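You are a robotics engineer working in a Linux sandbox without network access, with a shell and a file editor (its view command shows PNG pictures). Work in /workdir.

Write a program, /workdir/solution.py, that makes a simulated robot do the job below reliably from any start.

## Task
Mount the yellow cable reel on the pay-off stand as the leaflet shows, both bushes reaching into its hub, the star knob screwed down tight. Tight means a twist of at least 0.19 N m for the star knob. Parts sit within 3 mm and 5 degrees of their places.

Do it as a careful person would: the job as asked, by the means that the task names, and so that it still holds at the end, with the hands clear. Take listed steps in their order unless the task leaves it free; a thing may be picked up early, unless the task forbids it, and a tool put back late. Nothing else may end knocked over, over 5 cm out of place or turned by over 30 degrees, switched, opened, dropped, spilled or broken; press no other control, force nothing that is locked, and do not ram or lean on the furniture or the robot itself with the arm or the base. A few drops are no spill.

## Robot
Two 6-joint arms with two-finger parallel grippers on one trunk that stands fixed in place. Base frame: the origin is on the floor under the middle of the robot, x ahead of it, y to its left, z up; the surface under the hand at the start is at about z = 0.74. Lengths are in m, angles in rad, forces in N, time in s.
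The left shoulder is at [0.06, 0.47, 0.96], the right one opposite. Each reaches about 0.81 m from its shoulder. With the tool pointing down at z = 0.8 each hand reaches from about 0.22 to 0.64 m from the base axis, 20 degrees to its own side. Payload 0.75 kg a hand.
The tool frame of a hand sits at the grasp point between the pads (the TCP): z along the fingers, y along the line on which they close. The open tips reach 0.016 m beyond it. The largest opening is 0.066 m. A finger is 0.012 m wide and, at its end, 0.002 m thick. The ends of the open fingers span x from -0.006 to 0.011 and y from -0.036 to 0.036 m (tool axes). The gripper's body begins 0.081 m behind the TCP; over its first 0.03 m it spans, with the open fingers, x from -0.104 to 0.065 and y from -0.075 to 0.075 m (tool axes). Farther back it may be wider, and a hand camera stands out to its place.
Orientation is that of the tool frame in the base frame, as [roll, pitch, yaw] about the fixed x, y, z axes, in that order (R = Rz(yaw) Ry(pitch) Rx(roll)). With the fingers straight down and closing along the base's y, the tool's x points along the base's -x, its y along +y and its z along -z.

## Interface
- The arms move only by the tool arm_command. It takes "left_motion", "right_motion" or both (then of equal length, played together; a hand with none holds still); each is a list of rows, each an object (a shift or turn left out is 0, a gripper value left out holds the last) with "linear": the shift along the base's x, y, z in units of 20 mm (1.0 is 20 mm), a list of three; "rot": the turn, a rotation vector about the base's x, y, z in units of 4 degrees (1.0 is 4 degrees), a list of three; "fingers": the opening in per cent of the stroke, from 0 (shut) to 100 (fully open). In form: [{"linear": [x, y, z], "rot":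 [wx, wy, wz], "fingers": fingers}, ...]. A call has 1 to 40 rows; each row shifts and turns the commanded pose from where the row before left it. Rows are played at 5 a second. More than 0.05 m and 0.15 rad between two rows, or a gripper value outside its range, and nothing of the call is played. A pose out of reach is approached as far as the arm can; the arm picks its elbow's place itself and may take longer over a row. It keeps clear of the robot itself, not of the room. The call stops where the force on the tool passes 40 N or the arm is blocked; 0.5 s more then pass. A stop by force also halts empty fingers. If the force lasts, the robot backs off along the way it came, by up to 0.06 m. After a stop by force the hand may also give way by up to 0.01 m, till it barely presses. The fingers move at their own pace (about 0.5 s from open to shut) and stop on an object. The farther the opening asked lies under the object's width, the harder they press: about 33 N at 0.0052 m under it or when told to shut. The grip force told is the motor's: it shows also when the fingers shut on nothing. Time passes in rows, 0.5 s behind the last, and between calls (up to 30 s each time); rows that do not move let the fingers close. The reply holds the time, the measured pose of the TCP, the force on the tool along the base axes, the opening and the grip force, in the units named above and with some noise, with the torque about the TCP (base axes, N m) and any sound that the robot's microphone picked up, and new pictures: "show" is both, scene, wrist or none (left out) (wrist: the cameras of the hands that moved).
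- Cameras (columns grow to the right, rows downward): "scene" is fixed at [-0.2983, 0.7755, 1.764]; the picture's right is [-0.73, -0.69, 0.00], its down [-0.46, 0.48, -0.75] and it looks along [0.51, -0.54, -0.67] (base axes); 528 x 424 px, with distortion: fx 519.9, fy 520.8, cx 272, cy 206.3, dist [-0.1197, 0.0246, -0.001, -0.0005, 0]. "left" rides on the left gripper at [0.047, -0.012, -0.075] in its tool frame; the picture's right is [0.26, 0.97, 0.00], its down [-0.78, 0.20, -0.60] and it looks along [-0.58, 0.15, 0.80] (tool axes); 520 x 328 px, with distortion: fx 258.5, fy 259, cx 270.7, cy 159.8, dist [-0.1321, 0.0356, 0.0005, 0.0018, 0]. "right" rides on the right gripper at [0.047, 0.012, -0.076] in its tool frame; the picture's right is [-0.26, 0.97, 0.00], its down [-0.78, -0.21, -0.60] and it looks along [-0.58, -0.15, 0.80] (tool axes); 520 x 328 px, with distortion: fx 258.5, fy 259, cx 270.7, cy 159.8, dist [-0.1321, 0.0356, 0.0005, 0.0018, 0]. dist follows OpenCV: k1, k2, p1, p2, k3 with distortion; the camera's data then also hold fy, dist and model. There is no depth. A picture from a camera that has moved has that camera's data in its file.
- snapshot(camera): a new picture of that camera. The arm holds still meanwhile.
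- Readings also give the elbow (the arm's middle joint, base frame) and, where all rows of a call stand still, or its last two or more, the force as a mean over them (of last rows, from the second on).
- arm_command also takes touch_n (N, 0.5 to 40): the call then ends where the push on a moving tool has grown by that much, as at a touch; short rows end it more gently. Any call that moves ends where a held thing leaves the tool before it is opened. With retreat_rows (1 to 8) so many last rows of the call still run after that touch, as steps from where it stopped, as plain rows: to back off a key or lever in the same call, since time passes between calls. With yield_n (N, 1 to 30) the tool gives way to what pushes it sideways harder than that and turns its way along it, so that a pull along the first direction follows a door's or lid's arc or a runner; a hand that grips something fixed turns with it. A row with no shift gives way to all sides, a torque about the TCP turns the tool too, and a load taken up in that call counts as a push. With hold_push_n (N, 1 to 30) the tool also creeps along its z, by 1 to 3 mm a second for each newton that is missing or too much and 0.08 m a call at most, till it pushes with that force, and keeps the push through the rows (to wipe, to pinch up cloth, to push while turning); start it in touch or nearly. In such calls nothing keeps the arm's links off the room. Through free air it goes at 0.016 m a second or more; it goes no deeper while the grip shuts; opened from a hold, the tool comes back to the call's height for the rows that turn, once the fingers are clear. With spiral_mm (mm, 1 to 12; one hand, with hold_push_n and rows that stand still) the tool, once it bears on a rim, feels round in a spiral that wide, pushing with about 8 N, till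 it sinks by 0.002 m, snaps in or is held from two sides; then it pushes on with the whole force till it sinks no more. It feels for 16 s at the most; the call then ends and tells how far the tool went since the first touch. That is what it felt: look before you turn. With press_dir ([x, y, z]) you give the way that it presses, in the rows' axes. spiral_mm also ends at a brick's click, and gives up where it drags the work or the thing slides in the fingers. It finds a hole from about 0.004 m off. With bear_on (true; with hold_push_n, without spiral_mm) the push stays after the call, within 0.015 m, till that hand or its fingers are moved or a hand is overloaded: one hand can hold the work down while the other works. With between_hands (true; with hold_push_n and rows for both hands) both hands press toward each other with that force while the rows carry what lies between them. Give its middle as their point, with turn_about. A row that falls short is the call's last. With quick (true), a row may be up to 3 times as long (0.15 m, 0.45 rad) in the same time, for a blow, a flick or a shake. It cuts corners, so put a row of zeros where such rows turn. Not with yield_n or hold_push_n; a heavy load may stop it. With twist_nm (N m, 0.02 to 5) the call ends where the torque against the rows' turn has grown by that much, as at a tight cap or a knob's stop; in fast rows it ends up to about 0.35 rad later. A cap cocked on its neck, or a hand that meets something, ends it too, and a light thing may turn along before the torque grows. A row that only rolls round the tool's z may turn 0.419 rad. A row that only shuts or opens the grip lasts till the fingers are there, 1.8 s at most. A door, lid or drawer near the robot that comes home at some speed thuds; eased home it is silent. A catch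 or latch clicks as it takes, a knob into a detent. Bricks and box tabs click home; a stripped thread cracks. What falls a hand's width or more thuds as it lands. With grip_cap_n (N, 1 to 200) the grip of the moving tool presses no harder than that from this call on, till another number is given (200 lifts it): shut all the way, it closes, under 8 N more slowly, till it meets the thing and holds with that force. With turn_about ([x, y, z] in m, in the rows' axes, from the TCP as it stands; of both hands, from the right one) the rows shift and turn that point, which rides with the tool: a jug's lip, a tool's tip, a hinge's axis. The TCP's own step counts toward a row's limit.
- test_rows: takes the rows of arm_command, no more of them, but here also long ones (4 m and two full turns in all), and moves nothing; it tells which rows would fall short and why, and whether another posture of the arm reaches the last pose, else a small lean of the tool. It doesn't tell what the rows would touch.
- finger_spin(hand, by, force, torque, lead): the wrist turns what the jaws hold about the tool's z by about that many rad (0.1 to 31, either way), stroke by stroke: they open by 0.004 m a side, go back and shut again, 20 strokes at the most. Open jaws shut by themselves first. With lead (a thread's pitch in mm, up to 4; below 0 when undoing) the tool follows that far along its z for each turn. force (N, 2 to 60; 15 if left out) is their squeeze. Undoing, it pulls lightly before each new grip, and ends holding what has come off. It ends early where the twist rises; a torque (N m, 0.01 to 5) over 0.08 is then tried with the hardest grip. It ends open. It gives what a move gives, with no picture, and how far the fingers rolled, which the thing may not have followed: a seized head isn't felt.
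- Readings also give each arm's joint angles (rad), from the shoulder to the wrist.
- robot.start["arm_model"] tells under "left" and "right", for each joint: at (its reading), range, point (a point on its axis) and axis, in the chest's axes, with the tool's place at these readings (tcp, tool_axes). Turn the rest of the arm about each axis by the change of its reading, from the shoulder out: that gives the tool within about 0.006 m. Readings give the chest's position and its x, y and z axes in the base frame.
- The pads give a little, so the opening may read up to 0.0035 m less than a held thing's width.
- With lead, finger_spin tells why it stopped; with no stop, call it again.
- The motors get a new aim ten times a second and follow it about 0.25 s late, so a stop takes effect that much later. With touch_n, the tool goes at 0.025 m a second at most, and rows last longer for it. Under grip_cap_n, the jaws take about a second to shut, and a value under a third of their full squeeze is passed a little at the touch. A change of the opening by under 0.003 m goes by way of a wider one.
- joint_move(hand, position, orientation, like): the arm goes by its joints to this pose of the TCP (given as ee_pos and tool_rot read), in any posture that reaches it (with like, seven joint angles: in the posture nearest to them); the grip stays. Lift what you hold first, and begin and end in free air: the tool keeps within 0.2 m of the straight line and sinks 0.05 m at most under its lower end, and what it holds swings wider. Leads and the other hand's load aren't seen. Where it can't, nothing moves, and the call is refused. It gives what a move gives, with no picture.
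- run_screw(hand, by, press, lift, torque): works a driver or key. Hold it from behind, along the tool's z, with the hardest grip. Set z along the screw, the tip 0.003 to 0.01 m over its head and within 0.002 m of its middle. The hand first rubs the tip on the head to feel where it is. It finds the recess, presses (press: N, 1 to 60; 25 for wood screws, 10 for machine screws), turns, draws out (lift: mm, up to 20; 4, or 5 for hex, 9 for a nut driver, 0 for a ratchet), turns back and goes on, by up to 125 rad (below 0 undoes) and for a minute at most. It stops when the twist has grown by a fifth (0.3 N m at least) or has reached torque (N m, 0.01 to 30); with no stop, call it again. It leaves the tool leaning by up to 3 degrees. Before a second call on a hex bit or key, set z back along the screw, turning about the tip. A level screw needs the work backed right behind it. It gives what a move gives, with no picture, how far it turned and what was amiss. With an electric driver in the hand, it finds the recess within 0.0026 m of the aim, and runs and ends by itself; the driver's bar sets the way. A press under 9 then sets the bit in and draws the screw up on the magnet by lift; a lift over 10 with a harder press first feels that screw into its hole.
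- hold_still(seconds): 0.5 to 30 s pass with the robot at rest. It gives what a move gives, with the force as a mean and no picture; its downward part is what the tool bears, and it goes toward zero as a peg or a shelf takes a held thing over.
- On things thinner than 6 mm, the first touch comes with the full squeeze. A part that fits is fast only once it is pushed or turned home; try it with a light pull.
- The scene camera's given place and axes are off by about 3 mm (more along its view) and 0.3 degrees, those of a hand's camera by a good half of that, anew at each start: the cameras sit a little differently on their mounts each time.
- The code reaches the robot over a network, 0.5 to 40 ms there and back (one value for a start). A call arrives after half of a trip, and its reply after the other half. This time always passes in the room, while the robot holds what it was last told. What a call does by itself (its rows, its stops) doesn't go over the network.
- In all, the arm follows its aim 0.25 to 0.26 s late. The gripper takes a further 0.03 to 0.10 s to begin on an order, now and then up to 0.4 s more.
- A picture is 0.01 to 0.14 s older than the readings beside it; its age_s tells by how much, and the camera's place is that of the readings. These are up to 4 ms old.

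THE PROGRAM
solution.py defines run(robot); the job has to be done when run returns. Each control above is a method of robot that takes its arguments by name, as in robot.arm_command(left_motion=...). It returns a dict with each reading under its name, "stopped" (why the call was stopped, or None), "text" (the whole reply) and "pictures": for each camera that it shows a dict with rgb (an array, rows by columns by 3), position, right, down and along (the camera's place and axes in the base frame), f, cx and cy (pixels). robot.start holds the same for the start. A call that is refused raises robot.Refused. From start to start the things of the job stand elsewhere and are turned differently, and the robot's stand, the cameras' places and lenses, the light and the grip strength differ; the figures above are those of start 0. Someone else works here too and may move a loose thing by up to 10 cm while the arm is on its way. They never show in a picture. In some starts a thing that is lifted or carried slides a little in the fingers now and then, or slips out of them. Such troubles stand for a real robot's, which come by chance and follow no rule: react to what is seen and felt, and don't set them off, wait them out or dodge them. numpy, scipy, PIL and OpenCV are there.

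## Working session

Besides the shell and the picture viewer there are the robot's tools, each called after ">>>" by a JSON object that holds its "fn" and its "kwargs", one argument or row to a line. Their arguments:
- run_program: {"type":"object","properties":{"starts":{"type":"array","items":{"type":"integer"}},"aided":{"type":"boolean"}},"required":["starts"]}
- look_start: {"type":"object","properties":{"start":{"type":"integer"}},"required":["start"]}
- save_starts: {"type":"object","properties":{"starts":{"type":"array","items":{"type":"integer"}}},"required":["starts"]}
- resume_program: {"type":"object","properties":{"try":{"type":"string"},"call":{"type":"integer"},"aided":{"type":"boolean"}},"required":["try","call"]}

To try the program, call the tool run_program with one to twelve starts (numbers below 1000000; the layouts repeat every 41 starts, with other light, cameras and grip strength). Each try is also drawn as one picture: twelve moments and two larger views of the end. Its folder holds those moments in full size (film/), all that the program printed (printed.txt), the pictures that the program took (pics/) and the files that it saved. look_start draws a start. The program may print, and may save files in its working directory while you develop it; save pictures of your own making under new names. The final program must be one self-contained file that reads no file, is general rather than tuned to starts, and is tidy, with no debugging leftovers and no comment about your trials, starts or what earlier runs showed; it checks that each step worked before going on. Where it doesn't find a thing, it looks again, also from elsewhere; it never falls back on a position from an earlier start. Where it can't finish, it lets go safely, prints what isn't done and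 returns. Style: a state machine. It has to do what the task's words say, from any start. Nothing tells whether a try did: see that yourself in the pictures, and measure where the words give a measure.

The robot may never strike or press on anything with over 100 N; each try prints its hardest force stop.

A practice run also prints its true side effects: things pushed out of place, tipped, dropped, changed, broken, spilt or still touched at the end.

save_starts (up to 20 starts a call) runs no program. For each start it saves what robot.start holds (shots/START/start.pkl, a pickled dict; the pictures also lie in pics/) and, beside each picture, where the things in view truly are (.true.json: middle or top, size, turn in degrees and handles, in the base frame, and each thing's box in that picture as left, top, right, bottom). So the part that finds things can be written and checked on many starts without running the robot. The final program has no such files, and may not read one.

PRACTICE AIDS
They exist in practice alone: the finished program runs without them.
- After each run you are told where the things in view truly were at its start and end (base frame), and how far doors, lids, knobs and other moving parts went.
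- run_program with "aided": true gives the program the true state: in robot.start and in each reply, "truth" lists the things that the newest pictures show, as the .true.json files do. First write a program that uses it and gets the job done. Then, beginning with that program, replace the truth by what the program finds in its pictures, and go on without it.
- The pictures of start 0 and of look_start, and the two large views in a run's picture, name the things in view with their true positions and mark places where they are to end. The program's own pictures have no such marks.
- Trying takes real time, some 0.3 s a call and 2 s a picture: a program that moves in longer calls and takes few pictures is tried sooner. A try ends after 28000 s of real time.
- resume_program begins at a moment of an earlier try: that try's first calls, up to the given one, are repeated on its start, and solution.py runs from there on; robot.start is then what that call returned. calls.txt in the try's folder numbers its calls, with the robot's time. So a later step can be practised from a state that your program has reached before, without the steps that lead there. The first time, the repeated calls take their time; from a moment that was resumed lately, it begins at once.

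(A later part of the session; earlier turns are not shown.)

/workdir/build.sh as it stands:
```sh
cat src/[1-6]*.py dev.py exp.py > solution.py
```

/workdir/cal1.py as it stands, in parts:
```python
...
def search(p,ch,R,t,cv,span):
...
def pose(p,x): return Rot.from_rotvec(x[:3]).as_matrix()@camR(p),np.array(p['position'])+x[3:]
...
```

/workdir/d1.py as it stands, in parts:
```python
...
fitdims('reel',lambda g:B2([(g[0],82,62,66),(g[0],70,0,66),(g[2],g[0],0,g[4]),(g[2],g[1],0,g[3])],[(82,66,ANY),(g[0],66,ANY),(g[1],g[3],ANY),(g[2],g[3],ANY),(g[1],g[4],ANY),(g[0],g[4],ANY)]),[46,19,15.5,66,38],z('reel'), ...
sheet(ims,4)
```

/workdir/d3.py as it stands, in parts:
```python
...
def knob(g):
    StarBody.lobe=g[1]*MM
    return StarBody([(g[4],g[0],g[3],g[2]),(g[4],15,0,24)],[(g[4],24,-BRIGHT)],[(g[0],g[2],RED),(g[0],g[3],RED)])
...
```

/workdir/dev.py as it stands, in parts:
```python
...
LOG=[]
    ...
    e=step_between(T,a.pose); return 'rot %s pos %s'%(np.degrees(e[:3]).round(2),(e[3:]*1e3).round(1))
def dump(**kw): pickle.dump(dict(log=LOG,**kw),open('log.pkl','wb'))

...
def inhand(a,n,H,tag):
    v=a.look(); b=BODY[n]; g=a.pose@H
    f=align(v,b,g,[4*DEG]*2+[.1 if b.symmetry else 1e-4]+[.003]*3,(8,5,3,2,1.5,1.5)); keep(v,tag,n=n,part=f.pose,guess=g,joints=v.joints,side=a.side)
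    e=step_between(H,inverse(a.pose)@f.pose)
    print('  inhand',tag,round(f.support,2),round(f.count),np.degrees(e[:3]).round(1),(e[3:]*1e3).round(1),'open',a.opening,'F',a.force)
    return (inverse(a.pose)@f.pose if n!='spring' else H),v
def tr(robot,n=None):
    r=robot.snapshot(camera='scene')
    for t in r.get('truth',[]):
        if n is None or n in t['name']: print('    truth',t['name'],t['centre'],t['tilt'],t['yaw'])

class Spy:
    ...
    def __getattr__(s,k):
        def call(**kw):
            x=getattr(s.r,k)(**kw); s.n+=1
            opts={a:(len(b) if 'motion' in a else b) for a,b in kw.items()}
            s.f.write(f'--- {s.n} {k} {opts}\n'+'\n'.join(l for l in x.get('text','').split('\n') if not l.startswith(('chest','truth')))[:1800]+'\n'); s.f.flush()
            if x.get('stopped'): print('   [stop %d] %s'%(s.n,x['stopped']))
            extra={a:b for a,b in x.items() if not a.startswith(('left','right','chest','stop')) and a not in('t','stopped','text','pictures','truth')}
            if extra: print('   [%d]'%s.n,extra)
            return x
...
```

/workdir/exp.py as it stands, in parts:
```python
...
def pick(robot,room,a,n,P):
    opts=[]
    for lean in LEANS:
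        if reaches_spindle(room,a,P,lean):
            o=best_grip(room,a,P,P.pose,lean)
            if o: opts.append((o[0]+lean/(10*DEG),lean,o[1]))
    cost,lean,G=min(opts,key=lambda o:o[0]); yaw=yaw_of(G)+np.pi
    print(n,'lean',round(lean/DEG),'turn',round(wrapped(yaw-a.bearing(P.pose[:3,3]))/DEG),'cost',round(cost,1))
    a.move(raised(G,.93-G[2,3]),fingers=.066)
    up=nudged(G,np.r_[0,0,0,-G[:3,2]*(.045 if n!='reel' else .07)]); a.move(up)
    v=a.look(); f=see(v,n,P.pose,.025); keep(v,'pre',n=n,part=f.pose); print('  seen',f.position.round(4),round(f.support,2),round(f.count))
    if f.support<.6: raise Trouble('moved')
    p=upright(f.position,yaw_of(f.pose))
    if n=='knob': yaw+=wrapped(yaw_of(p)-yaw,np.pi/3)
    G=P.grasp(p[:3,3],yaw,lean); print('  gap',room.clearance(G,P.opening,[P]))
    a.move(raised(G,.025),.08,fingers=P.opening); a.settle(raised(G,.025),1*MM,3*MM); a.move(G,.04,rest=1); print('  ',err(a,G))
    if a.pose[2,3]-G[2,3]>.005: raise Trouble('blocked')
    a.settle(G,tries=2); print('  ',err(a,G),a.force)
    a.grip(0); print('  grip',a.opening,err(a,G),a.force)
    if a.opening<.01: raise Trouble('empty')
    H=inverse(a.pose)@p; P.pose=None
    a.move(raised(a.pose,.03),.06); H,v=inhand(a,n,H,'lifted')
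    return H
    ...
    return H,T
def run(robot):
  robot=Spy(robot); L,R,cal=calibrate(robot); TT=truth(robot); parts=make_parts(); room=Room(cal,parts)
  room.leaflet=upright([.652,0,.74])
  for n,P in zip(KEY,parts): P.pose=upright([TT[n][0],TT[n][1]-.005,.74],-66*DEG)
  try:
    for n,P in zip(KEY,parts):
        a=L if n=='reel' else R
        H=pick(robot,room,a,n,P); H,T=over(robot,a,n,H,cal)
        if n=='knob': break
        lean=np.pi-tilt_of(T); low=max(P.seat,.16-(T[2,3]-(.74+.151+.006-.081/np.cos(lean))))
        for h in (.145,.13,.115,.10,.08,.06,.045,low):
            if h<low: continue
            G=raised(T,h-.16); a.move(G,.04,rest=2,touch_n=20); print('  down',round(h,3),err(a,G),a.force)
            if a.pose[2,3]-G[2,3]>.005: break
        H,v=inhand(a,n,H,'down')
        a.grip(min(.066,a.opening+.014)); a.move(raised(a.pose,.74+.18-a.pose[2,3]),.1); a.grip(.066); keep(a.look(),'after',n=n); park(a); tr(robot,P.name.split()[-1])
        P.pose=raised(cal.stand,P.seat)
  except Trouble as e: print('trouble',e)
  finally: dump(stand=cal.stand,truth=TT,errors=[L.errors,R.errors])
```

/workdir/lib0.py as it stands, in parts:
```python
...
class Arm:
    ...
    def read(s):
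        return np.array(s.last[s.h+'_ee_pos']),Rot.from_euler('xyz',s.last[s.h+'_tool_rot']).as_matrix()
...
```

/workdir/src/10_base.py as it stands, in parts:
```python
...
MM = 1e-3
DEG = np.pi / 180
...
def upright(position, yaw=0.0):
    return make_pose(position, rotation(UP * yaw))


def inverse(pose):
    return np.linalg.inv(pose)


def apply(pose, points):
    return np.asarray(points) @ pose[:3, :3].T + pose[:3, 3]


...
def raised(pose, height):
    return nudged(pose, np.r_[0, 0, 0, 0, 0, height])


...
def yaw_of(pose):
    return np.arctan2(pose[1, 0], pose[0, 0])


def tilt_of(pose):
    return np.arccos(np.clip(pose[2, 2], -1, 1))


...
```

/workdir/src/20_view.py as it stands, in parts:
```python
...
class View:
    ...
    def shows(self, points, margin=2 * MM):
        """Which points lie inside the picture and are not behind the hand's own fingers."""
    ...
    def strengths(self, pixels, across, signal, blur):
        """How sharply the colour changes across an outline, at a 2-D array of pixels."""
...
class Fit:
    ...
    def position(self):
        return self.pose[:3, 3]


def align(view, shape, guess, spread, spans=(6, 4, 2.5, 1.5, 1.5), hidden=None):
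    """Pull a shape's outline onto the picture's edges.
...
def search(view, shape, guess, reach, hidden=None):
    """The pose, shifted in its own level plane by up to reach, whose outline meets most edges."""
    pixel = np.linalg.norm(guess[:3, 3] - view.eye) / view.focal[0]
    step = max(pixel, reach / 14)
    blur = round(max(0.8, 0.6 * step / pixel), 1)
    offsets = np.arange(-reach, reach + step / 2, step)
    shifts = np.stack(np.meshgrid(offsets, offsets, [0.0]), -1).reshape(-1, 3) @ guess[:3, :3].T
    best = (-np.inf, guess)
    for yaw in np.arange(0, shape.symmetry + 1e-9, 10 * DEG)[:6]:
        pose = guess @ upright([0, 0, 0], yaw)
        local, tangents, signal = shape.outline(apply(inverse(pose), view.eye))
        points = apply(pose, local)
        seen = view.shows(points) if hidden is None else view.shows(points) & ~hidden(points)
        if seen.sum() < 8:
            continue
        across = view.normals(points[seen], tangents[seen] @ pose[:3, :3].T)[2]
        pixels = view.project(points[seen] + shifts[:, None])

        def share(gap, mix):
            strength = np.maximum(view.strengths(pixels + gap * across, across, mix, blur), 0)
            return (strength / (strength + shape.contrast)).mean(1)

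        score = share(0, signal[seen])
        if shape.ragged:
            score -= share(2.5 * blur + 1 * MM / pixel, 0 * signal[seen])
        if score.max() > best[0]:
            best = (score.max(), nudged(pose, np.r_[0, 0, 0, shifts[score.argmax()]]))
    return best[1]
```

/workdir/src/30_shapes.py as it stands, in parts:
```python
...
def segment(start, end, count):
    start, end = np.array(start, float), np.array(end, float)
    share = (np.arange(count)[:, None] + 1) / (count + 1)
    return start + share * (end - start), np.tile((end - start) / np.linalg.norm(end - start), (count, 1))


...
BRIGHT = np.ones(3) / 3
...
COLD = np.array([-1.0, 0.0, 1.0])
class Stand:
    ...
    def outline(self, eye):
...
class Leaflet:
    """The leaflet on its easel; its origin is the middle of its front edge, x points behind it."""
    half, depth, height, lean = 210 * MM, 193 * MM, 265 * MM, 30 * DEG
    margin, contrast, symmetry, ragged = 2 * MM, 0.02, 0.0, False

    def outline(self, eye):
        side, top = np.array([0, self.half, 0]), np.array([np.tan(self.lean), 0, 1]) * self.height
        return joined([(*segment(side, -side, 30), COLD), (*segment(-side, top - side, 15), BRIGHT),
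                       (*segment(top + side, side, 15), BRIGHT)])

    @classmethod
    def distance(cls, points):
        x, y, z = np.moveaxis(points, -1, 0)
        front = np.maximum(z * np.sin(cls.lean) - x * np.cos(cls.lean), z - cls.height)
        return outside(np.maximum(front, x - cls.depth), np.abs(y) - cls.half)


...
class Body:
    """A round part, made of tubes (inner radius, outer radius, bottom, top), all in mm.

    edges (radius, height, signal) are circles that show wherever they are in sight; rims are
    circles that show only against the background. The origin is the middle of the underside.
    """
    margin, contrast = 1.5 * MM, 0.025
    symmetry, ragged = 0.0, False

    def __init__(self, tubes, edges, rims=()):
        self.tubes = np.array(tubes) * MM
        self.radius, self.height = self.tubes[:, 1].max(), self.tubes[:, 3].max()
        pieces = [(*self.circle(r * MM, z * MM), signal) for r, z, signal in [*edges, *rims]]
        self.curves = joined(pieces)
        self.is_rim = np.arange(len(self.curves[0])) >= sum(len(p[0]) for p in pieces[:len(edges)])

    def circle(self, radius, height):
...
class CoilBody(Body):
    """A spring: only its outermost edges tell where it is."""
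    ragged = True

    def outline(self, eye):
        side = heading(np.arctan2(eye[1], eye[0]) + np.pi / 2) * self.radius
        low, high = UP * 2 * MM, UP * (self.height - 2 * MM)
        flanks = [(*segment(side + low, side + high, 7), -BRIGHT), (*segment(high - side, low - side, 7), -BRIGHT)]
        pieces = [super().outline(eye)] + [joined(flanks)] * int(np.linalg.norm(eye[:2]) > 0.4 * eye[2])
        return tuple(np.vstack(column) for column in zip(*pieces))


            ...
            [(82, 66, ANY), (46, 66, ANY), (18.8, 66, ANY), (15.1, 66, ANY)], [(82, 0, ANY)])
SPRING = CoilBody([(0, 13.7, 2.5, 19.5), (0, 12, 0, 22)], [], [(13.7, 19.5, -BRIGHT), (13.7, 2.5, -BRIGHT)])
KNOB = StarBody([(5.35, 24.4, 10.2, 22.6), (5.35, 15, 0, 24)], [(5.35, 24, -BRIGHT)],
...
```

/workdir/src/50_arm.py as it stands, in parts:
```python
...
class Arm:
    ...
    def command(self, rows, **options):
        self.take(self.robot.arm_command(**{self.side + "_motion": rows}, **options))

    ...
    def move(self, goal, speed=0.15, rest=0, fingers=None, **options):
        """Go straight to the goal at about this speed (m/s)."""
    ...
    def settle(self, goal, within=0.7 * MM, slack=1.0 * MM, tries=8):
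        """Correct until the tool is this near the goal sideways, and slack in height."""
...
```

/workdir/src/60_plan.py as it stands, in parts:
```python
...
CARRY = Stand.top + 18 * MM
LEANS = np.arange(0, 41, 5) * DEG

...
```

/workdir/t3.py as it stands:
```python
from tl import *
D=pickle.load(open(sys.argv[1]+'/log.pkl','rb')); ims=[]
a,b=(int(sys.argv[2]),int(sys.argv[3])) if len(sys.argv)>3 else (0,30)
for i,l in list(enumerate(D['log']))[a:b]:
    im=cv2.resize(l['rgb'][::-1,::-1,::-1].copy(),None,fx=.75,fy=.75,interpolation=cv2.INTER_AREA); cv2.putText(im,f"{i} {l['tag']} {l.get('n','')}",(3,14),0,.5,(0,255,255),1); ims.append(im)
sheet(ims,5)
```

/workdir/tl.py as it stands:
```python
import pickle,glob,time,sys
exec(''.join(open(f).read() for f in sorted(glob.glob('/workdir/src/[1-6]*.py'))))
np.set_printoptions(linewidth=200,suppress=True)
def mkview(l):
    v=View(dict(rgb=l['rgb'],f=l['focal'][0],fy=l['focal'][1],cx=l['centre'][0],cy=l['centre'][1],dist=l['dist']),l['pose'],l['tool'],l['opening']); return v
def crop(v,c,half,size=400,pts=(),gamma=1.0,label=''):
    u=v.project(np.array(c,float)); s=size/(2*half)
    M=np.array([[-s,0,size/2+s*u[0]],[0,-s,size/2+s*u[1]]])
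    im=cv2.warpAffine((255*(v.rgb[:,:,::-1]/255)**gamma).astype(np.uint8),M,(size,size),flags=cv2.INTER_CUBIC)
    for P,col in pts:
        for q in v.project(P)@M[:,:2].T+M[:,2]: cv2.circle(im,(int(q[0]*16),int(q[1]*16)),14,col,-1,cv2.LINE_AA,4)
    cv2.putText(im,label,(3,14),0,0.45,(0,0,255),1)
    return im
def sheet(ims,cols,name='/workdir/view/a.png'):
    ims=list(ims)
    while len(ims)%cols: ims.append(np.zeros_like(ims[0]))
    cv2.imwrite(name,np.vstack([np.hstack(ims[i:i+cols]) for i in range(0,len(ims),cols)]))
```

View /workdir/view/a.png

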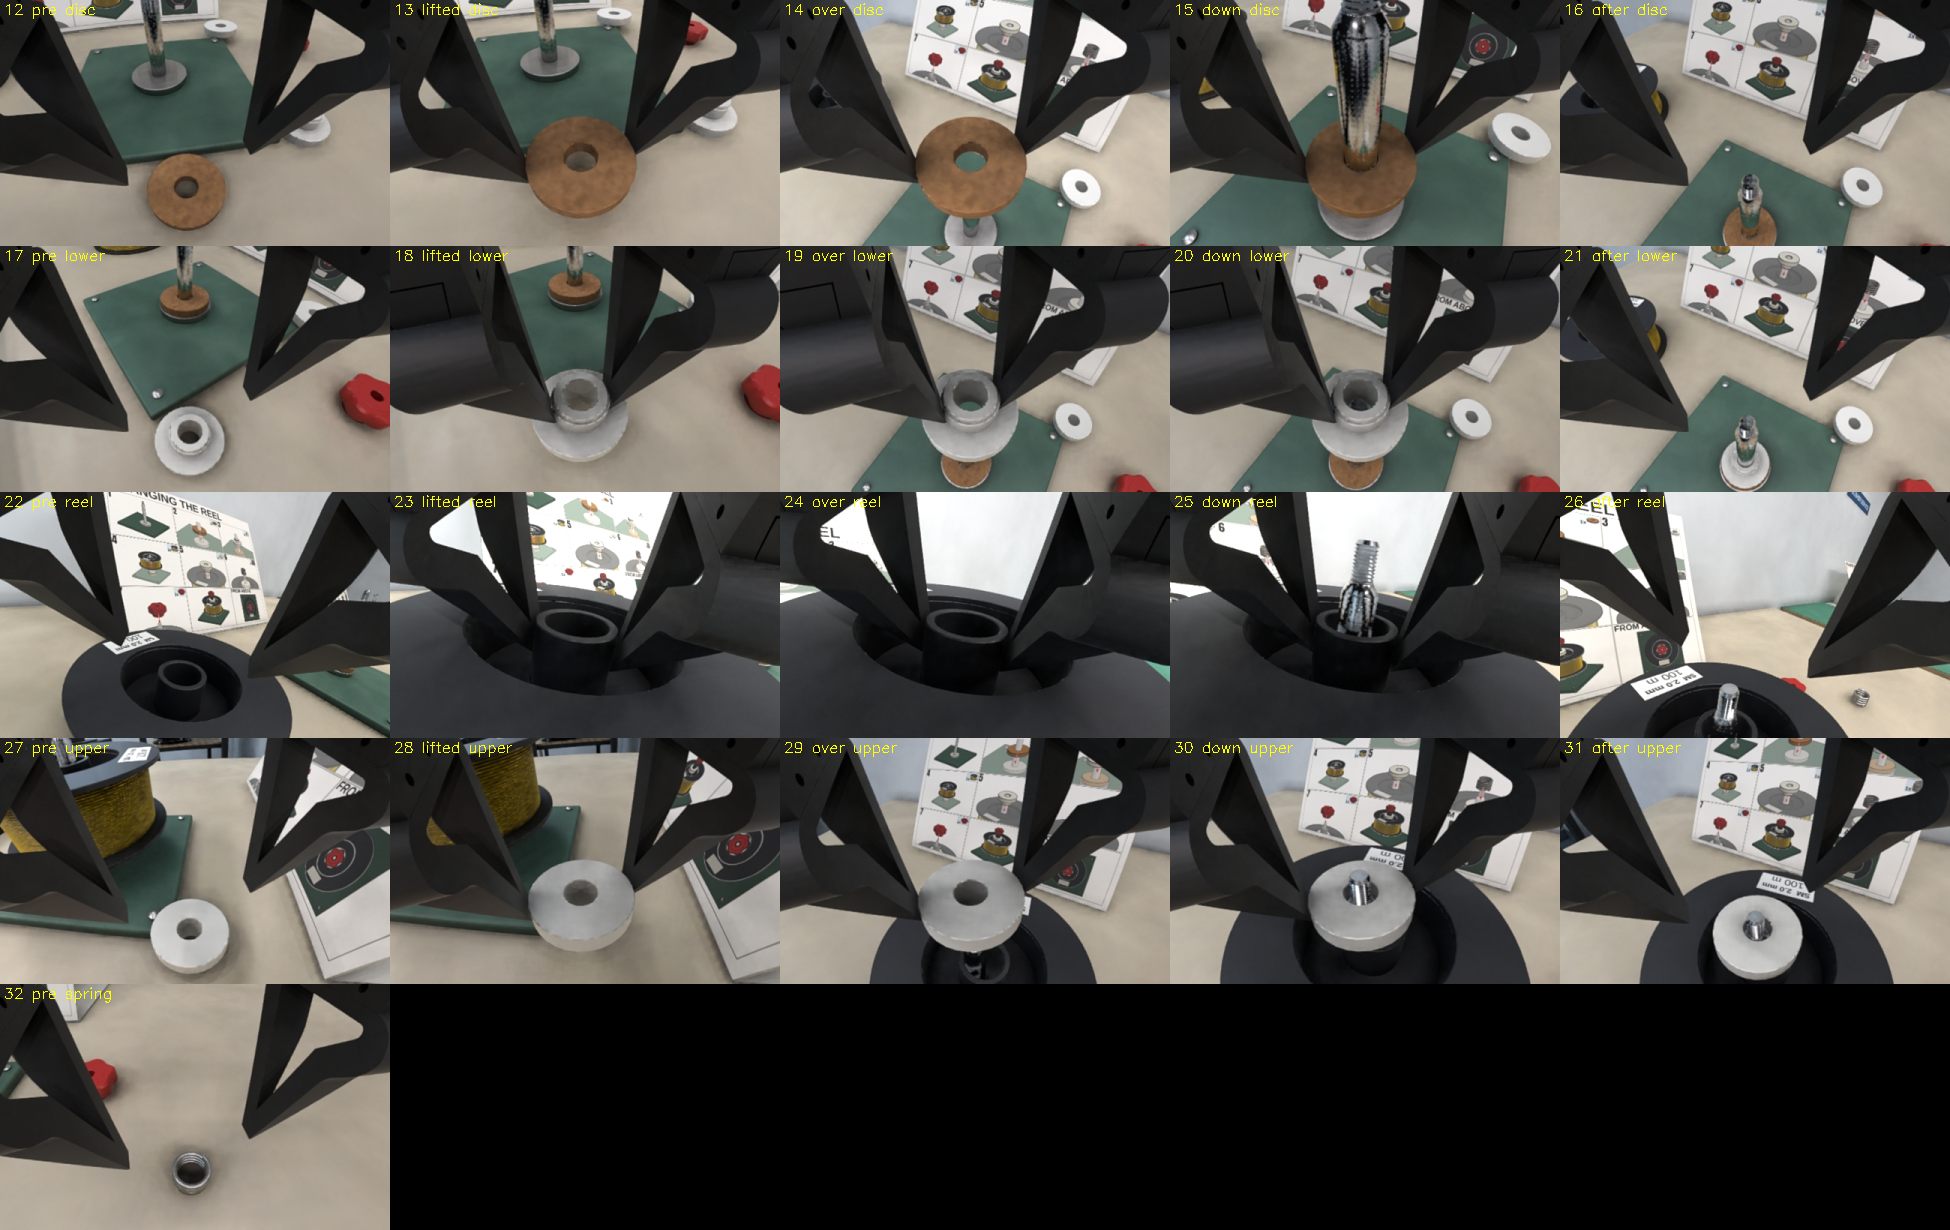

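```bash
cd /workdir && python - <<'E'
s=open('dev.py').read()
s=s.replace("            opts={","            CALLS.append((k,kw,{a:b for a,b in x.items() if a not in('pictures','text','truth')}))\n            opts={")
s=s.replace("LOG=[]","LOG=[]; CALLS=[]").replace("dict(log=LOG,","dict(log=LOG,calls=CALLS,")
s=s.replace("('t','stopped','text','pictures','truth')}\n            if extra","('t','stopped','text','pictures','truth','taken')}\n            if extra")
open('dev.py','w').write(s)
E
cat > t8.py <<'E'
from tl import *
ims=[]
for r,idx,c in (('012_start16',(32,7,1),(.421,-.383)),('008_start0',(5,12,13,1),(.265,.135)),('011_start10',(8,11,9),(.305,-.168))):
    D=pickle.load(open(f'runs/{r}/log.pkl','rb'))
    for i in idx:
        v=mkview(D['log'][i]); g=upright([*c,.74]); b=SPRING
        if not v.shows(g[:3,3]): continue
        p=search(v,b,g,.02); p=search(v,b,p,.003); d=np.linalg.norm(v.eye-g[:3,3]); print(r,i,p[:3,3])
        ims.append(crop(v,apply(p,[0,0,.011]),.026*259/d,300,[(apply(p,b.outline(apply(inverse(p),v.eye))[0]),(0,255,0))]))
        w=mkview(D['log'][i]); q=(w.rgb[...,2]-w.rgb[...,0])/(w.rgb.mean(2)+20); w.rgb=np.dstack([np.clip(160+q*600,0,255)]*3); ims.append(crop(w,apply(p,[0,0,.011]),.026*259/d,300))
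sheet(ims,6)
E
python t8.py
```

```text
012_start16 32 [ 0.40663854 -0.38424545  0.74      ]
012_start16 7 [ 0.42057441 -0.38018551  0.74      ]
012_start16 1 [ 0.42074417 -0.39350329  0.74      ]
008_start0 5 [0.26567554 0.13465375 0.74      ]
008_start0 12 [0.26437479 0.13590353 0.74      ]
008_start0 13 [0.26181674 0.13770678 0.74      ]
008_start0 1 [0.27733678 0.14876535 0.74      ]
```

View /workdir/view/a.png

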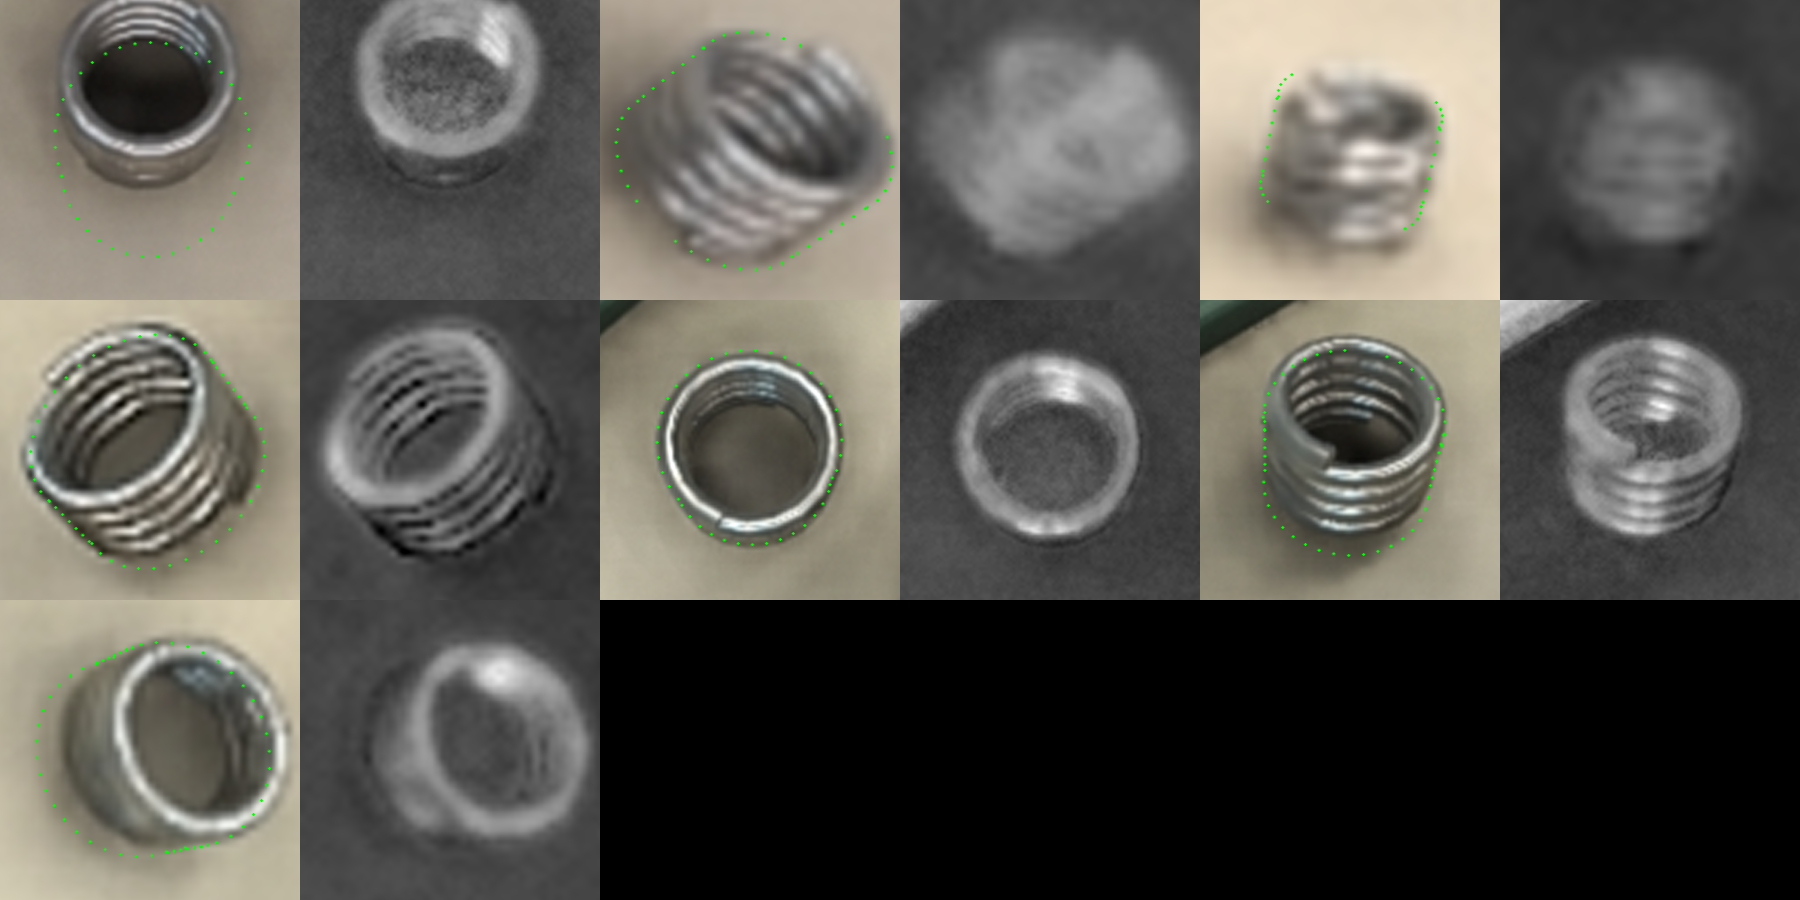

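```bash
cd /workdir && python - <<'E'
s=open('src/30_shapes.py').read()
s=s.replace("SPRING = CoilBody([(0, 13.7, 2.5, 19.5), (0, 12, 0, 22)], [], [(13.7, 19.5, -BRIGHT), (13.7, 2.5, -BRIGHT)])","SPRING = CoilBody([(10.3, 13.4, 3, 18.5), (10.3, 10.4, 0, 22)], [(13.4, 18.5, COLD)], [(13.4, 3, COLD)])")
s=s.replace("flanks = [(*segment(side + low, side + high, 7), -BRIGHT), (*segment(high - side, low - side, 7), -BRIGHT)]","flanks = [(*segment(side + low, side + high, 5), COLD), (*segment(high - side, low - side, 5), COLD)]")
s=s.replace('''    """A spring: only its outermost edges tell where it is."""
    ragged = True
''','''    """A spring: bare steel shows by its cold colour, along its sides too."""
    contrast = 0.012
''').replace("    symmetry, ragged = 0.0, False\n","    symmetry = 0.0\n").replace("margin, contrast, symmetry, ragged = 2 * MM, 0.02, 0.0, False","margin, contrast, symmetry = 2 * MM, 0.02, 0.0")
open('src/30_shapes.py','w').write(s)
s=open('src/20_view.py').read()
a=s.index("\n        def share(gap"); b=s.index("        if score.max() > best[0]:")
s=s[:a]+'''        strength = np.maximum(view.strengths(pixels, across, signal[seen], blur), 0)
        score = (strength / (strength + shape.contrast)).mean(1)
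'''+s[b:]
open('src/20_view.py','w').write(s)
s=open('t8.py').read()
s=s.replace("print(r,i,p[:3,3])","f=align(v,b,p,[.3*DEG]*2+[1e-4,.003,.003,.0015],(2,1.5,1.5)); print(r,i,p[:3,3].round(4),f.position.round(4),f.support); p=f.pose")
s=s[:s.index("        w=mkview")]+"sheet(ims,4)\n"
open('t8.py','w').write(s)
E
python t8.py; sh build.sh
```

```text
012_start16 32 [ 0.4167 -0.3839  0.74  ] [ 0.4167 -0.3837  0.7401] 0.6712514316616139
012_start16 7 [ 0.4222 -0.3818  0.74  ] [ 0.422  -0.3813  0.7401] 0.7423470421271562
012_start16 1 [ 0.4207 -0.3916  0.74  ] [ 0.4205 -0.3906  0.7398] 0.734502281016424
008_start0 5 [0.2645 0.1373 0.74  ] [0.2649 0.1369 0.7405] 0.7529705728620949
008_start0 12 [0.2642 0.1361 0.74  ] [0.2636 0.1366 0.7432] 0.6730769230769231
008_start0 13 [0.2638 0.1356 0.74  ] [0.2626 0.1373 0.7437] 0.6514523605197334
008_start0 1 [0.2745 0.1459 0.74  ] [0.2744 0.1461 0.74  ] 0.8536471505062412
```

View /workdir/view/a.png

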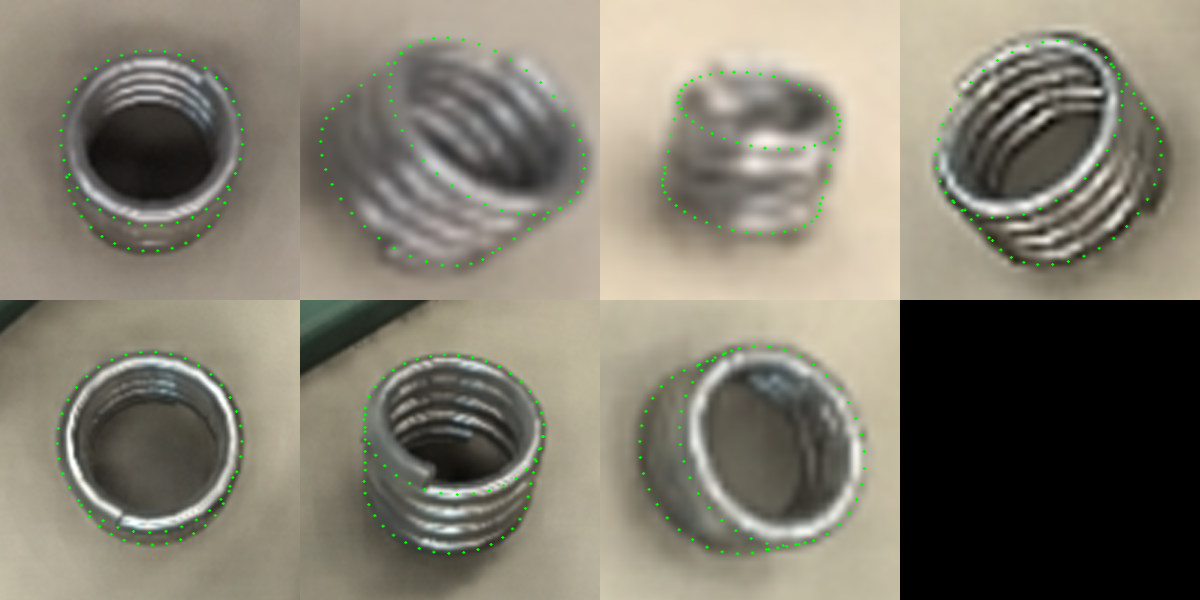

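```bash
cd /workdir && sed -i 's/(10.3, 13.4, 3, 18.5)/(10.3, 13.6, 3, 19)/; s/\[(13.4, 18.5, COLD)\], \[(13.4, 3, COLD)\]/[(13.6, 19, COLD)], [(13.6, 3, COLD)]/' src/30_shapes.py && python - <<'E'
s=open('exp.py').read()
s=s.replace("if f.support<.6:","if f.support<.5:")
s=s.replace("            if a.pose[2,3]-G[2,3]>.005: break\n","            if a.stopped: break\n")
s=s.replace("low=max(P.seat,","low=max(P.seat-.003,")
s=s.replace("        if n=='knob': break\n","        if n=='knob': knob(robot,a,H,T,cal); break\n")
s=s.replace("def run(robot)",'''def knob(robot,a,H,T,cal):
    def rep(tag): 
        K=inverse(cal.stand)@a.pose@H; print(tag,'knob at',(K[:3,3]*1e3).round(1),'tilt',round(tilt_of(K)/DEG,1),'yaw',round(yaw_of(K)/DEG),'F',a.force,'M',a.torque,'open',a.opening)
    K=T@H
    for k in (1,2): a.move(K@upright([0,0,0],k*60*DEG)@inverse(H))
    K=K@upright([0,0,0],120*DEG); print(a.settle(K@inverse(H),.5*MM,2*MM)); rep('wound')
    a.move(raised(K,-.006)@inverse(H),.02,rest=1); print(a.settle(raised(K,-.006)@inverse(H),.5*MM,2*MM)); rep('near'); tr(robot,'knob')
    a.move(raised(K,-.014)@inverse(H),.01,rest=2,touch_n=8); rep('down'); tr(robot,'knob'); inhand(a,'knob',H,'on')
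    a.command([{}]*5,hold_push_n=6); rep('push'); tr(robot,'knob')
    for k in range(4):
        a.command([{'rot':[0,0,-2.5*.6]}]*10+[{}]*2,hold_push_n=6,turn_about=((a.pose@H)[:3,3]-a.pose[:3,3]).tolist()); rep('turn'); tr(robot,'knob')
    inhand(a,'knob',H,'turned')
def run(robot)''')
open('exp.py','w').write(s)
E
sed -i 's/np.arange(0, 41, 5)/np.arange(0, 46, 5)/' src/60_plan.py; sh build.sh
```

```text
(no output)
```

>>> {"fn": "run_program", "kwargs": {
  "starts": [16],
  "aided": true
}}

```text
start 16: the program ran to its end; ended at 356 s after 265 calls; force stops 0; side effects: payoff knob is still touched; picture: runs/013_start16/film.png
truly, at the start (base frame, m): cork brake disc middle [0.318, -0.091, 0.744], turned 145.0 degrees; flanged bush middle [0.364, -0.21, 0.752], turned 118.0 degrees; yellow cable reel middle [0.503, 0.22, 0.773], turned 104.0 degrees; flanged bush middle [0.562, -0.182, 0.752], turned -67.0 degrees; brake spring middle [0.42, -0.375, 0.751], turned 136.0 degrees; star knob middle [0.508, -0.278, 0.752], turned -96.0 degrees
truly, at the end (base frame, m): yellow cable reel middle [0.447, -0.08, 0.812], turned 97.0 degrees; flanged bush middle [0.447, -0.08, 0.843], turned -146.0 degrees; brake spring middle [0.447, -0.081, 0.866], turned 152.0 degrees; star knob middle [0.456, -0.081, 0.903], turned -160.0 degrees; pay-off leaflet middle [0.749, 0.003, 0.873], turned -91.0 degrees

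  down 0.115 rot [ 1.39 -1.87  0.23] pos [ 1.7  3.2 19.2] [ 0.   0.3 22. ]
   [stop 202] stopped in row 5 (right hand): the force on the tool changed by as much as was asked; the commanded pose now lies on the row's line, as far along as the tool got
  down 0.112 rot [ 1.93 -1.02 -0.22] pos [ 2.2  3.2 20.2] [2.3 3.1 2.2]
  inhand down 0.11 4 [-2.7  1.4  0.1] [0.4 0.2 0.8] open 0.0265 F [3.7 2.7 3. ]
    truth brake spring [0.448, -0.077, 0.89] 4 160.0
knob lean 0 turn -29 cost 2.7
  seen [ 0.5055 -0.2879  0.7396] 0.86 95
  gap 0.04034481143433555
   rot [-0.21 -0.13 -0.39] pos [ 0.5 -1.   1. ]
   rot [-0.62  0.59 -0.19] pos [-1.9 -2.3 -1. ] [-3.7 -0.3  0.4]
  grip 0.0479 rot [-0.88  0.4  -0.17] pos [-1.3 -3.3 -1.2] [-3.1 -1.4  1.5]
  inhand lifted 0.87 90 [-0.4  0.   0.1] [-0.9 -4.   1. ] open 0.0479 F [ 1.   0.5 -4.8]
  inhand over 0.92 96 [-0.4  0.1 -0.1] [ 0.1  0.3 -0.2] open 0.0479 F [2.3 2.1 1.8]
  settle False rot [0.11 0.28 0.04] pos [-0.4  0.   1.5]
False
wound knob at [  0.   -2.2 154.3] tilt 0.6 yaw 105 F [9.3 8.4 0.5] M [-0.08  0.13 -0.01] open 0.0479
False
near knob at [ -1.    1.8 155.8] tilt 0.5 yaw 105 F [ 0.2 -0.1 -4.7] M [ 0.1  -0.17 -0.01] open 0.0478
    truth star knob [0.446, -0.078, 0.908] 1 75.0
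   [stop 252] stopped in row 1 (right hand): the force on the tool changed by as much as was asked; the commanded pose now lies on the row's line, as far along as the tool got
down knob at [ -0.3   0.9 155.9] tilt 0.2 yaw 105 F [0.8 0.9 0. ] M [0.01 0.1  0.  ] open 0.0478
    truth star knob [0.447, -0.079, 0.908] 0 75.0
  inhand on 0.88 91 [0.2 0.2 0.6] [ 0.4 -0.1 -0.6] open 0.0478 F [0.  0.5 0.1]
push knob at [  1.9   2.3 150.8] tilt 1.1 yaw 105 F [ 3.7  3.  11.3] M [-0.28  0.18  0.  ] open 0.0478
    truth star knob [0.449, -0.077, 0.903] 1 75.0
turn knob at [  5.9  -0.3 151.7] tilt 6.3 yaw 45 F [-4.  -4.9  2.6] M [-0.07  0.09 -0.01] open 0.0478
    truth star knob [0.452, -0.079, 0.904] 6 15.0
turn knob at [ 10.2   0.9 152.6] tilt 10.1 yaw -15 F [-6.8 -7.3  9. ] M [-0.05  0.09  0.03] open 0.0478
    truth star knob [0.455, -0.077, 0.905] 11 -45.0
turn knob at [ 12.7   2.3 150.3] tilt 10.5 yaw -76 F [-4.5 -5.2  7.6] M [-0.04 -0.08  0.07] open 0.0478
    truth star knob [0.458, -0.076, 0.903] 9 -108.0
turn knob at [ 14.3   2.2 152.1] tilt 8.4 yaw -128 F [ 2.  -0.1 11.3] M [-0.19  0.12  0.01] open 0.0478
    truth star knob [0.456, -0.081, 0.903] 4 -160.0
  inhand turned 0.78 80 [1.3 6.6 1.1] [ 1.4 -0.7 -0.1] open 0.0478 F [ 1.6  0.4 12.1]
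```

```bash
cd /workdir && sed -n '/^reel/,/^knob/p' runs/013_start16/printed.txt | cut -c1-150;  python t3.py runs/013_start16 25 45
```

```text
reel lean 35 turn -20 cost 6.0
  seen [0.5069 0.2163 0.7406] 0.97 204
  gap 0.07344458301571122
   rot [ 0.23 -0.25 -0.14] pos [-1.7  0.4 -0.4]
   rot [-0.23 -0.01  0.06] pos [-1.1 -0.5 -0.9] [ 5.8 -3.  -1.9]
  grip 0.0378 rot [-0.04  0.23  0.18] pos [-1.3  0.4 -0.9] [ 3.2 -2.3  0.2]
  inhand lifted 0.86 100 [ 0.1  0.  -0.1] [ 0.6 -1.3 -0.9] open 0.0375 F [  0.6  -0.7 -10.3]
  inhand over 0.75 87 [-0.3  0.1  0.2] [ 0.3  0.7 -0.5] open 0.0375 F [ 4.  -7.3 -3.9]
  settle False rot [ 0.4  -0.03  0.  ] pos [-0.2  0.8 -5.6]
  down 0.145 rot [-0.21  0.37  0.02] pos [-1.4 -0.5  0.6] [ 13.6 -20.3  -5.2]
  down 0.13 rot [ 0.12 -0.34  0.06] pos [-0.1  1.5  1. ] [  8.3 -10.8  -4.4]
  down 0.115 rot [-0.68  0.15  0.16] pos [-2.   0.9  4.7] [ 6.7 -8.3 -4.3]
  down 0.1 rot [-0.74 -1.05 -0.3 ] pos [ 0.1  0.7 14.2] [ 0.1  0.1 -2.3]
  down 0.08 rot [-0.59  0.22  0.33] pos [-0.9  0.4  2.1] [ 0.6 -0.6 -1.9]
  down 0.06 rot [ 0.04 -0.16 -0.12] pos [0.6 0.6 0.6] [ 0.4 -0.5 -2. ]
  down 0.045 rot [-0.48 -0.18  0.12] pos [1.3 0.3 8.3] [-5.1  7.7  3.7]
  down 0.036 rot [-1.2  -0.82  0.55] pos [ 3.3 -1.9 16.5] [-9.8 13.4 15. ]
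  inhand down 0.55 62 [-1.4  2.3  1. ] [ 0.1  2.6 -0.3] open 0.0375 F [-9.4 14.3 15. ]
    truth yellow cable reel [0.45, -0.083, 0.825] 4 99.0
upper lean 15 turn 80 cost 8.6
  seen [ 0.5615 -0.1918  0.7383] 0.99 102
  gap 0.009194320230515684
   rot [ 0.46 -0.48  0.23] pos [ 0.4 -0.4  2.3]
   rot [-0.33  0.3  -0.44] pos [ 0.2 -0.5 -0.6] [-10.8  -5.9   1.5]
  grip 0.0508 rot [-0.56  0.21 -0.58] pos [ 1.4  0.3 -0.7] [4.9 1.6 2.2]
  inhand lifted 0.84 76 [ 0.6 -0.1 -0.2] [-0.5 -2.   0.2] open 0.0508 F [ 4.4  1.9 -3.9]
  inhand over 0.88 79 [ 0.  -0.2 -0. ] [ 0.  -0.1  0.1] open 0.0508 F [7.8 7.7 0. ]
  settle False rot [-0.61  0.2   0.39] pos [-1.5 -2.7 -4. ]
  down 0.145 rot [ 0.21  0.21 -0.38] pos [-0.8  0.1  1.9] [1.1 0.6 1.4]
  down 0.13 rot [-0.04 -0.35  0.08] pos [0.2 0.6 1.3] [1.1 1.2 2.2]
  down 0.115 rot [0.14 0.05 0.03] pos [-0.  -0.4  2.7] [-1.  -1.3  8.3]
   [stop 169] stopped in row 5 (right hand): the force on the tool changed by as much as was asked; the commanded pose now lies on the row's line, as 
  down 0.1 rot [ 0.69 -0.32 -0.72] pos [ 1.4 -0.3 13.4] [-0.3 -0.9  4.3]
  inhand down 0.88 79 [-2.3  1.9  0.6] [ 1.2  0.8 -2.3] open 0.0508 F [-0.3 -0.3  3.4]
    truth flanged bush [0.447, -0.08, 0.868] 176 -129.0
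spring lean 0 turn 0 cost 2.0
  seen [ 0.4166 -0.3838  0.7396] 0.69 38
  gap 0.07727666702516094
   rot [0.12 0.24 0.02] pos [-0.9  0.7 -0.4]
   rot [ 0.04 -0.03 -0.27] pos [-0.1  1.3  1.3] [ 4.5  1.7 -3.9]
  grip 0.0269 rot [ 0.33  0.03 -0.27] pos [-0.9  1.9  1.3] [3.1 0.7 0. ]
  inhand lifted 0.76 27 [-0.6  0.3  0. ] [-1.9  1.5  3.9] open 0.0269 F [-1.1 -0.7 -2.9]
  inhand over 0.13 4 [ 3.3 -1.8 -0. ] [-1.6  0.5 -0.1] open 0.0269 F [1.6 2.  2.3]
  settle False rot [-0.1  -0.1  -0.04] pos [ 0.3 -0.5  2.4]
  down 0.145 rot [0.05 0.03 0.26] pos [-2.3 -0.2 -5.2] [7.4 6.2 8.1]
  down 0.13 rot [ 0.69 -0.08  0.08] pos [-0.6  0.8  9.4] [-0.6  0.  10. ]
  down 0.115 rot [ 1.39 -1.87  0.23] pos [ 1.7  3.2 19.2] [ 0.   0.3 22. ]
   [stop 202] stopped in row 5 (right hand): the force on the tool changed by as much as was asked; the commanded pose now lies on the row's line, as 
  down 0.112 rot [ 1.93 -1.02 -0.22] pos [ 2.2  3.2 20.2] [2.3 3.1 2.2]
  inhand down 0.11 4 [-2.7  1.4  0.1] [0.4 0.2 0.8] open 0.0265 F [3.7 2.7 3. ]
    truth brake spring [0.448, -0.077, 0.89] 4 160.0
knob lean 0 turn -29 cost 2.7
```

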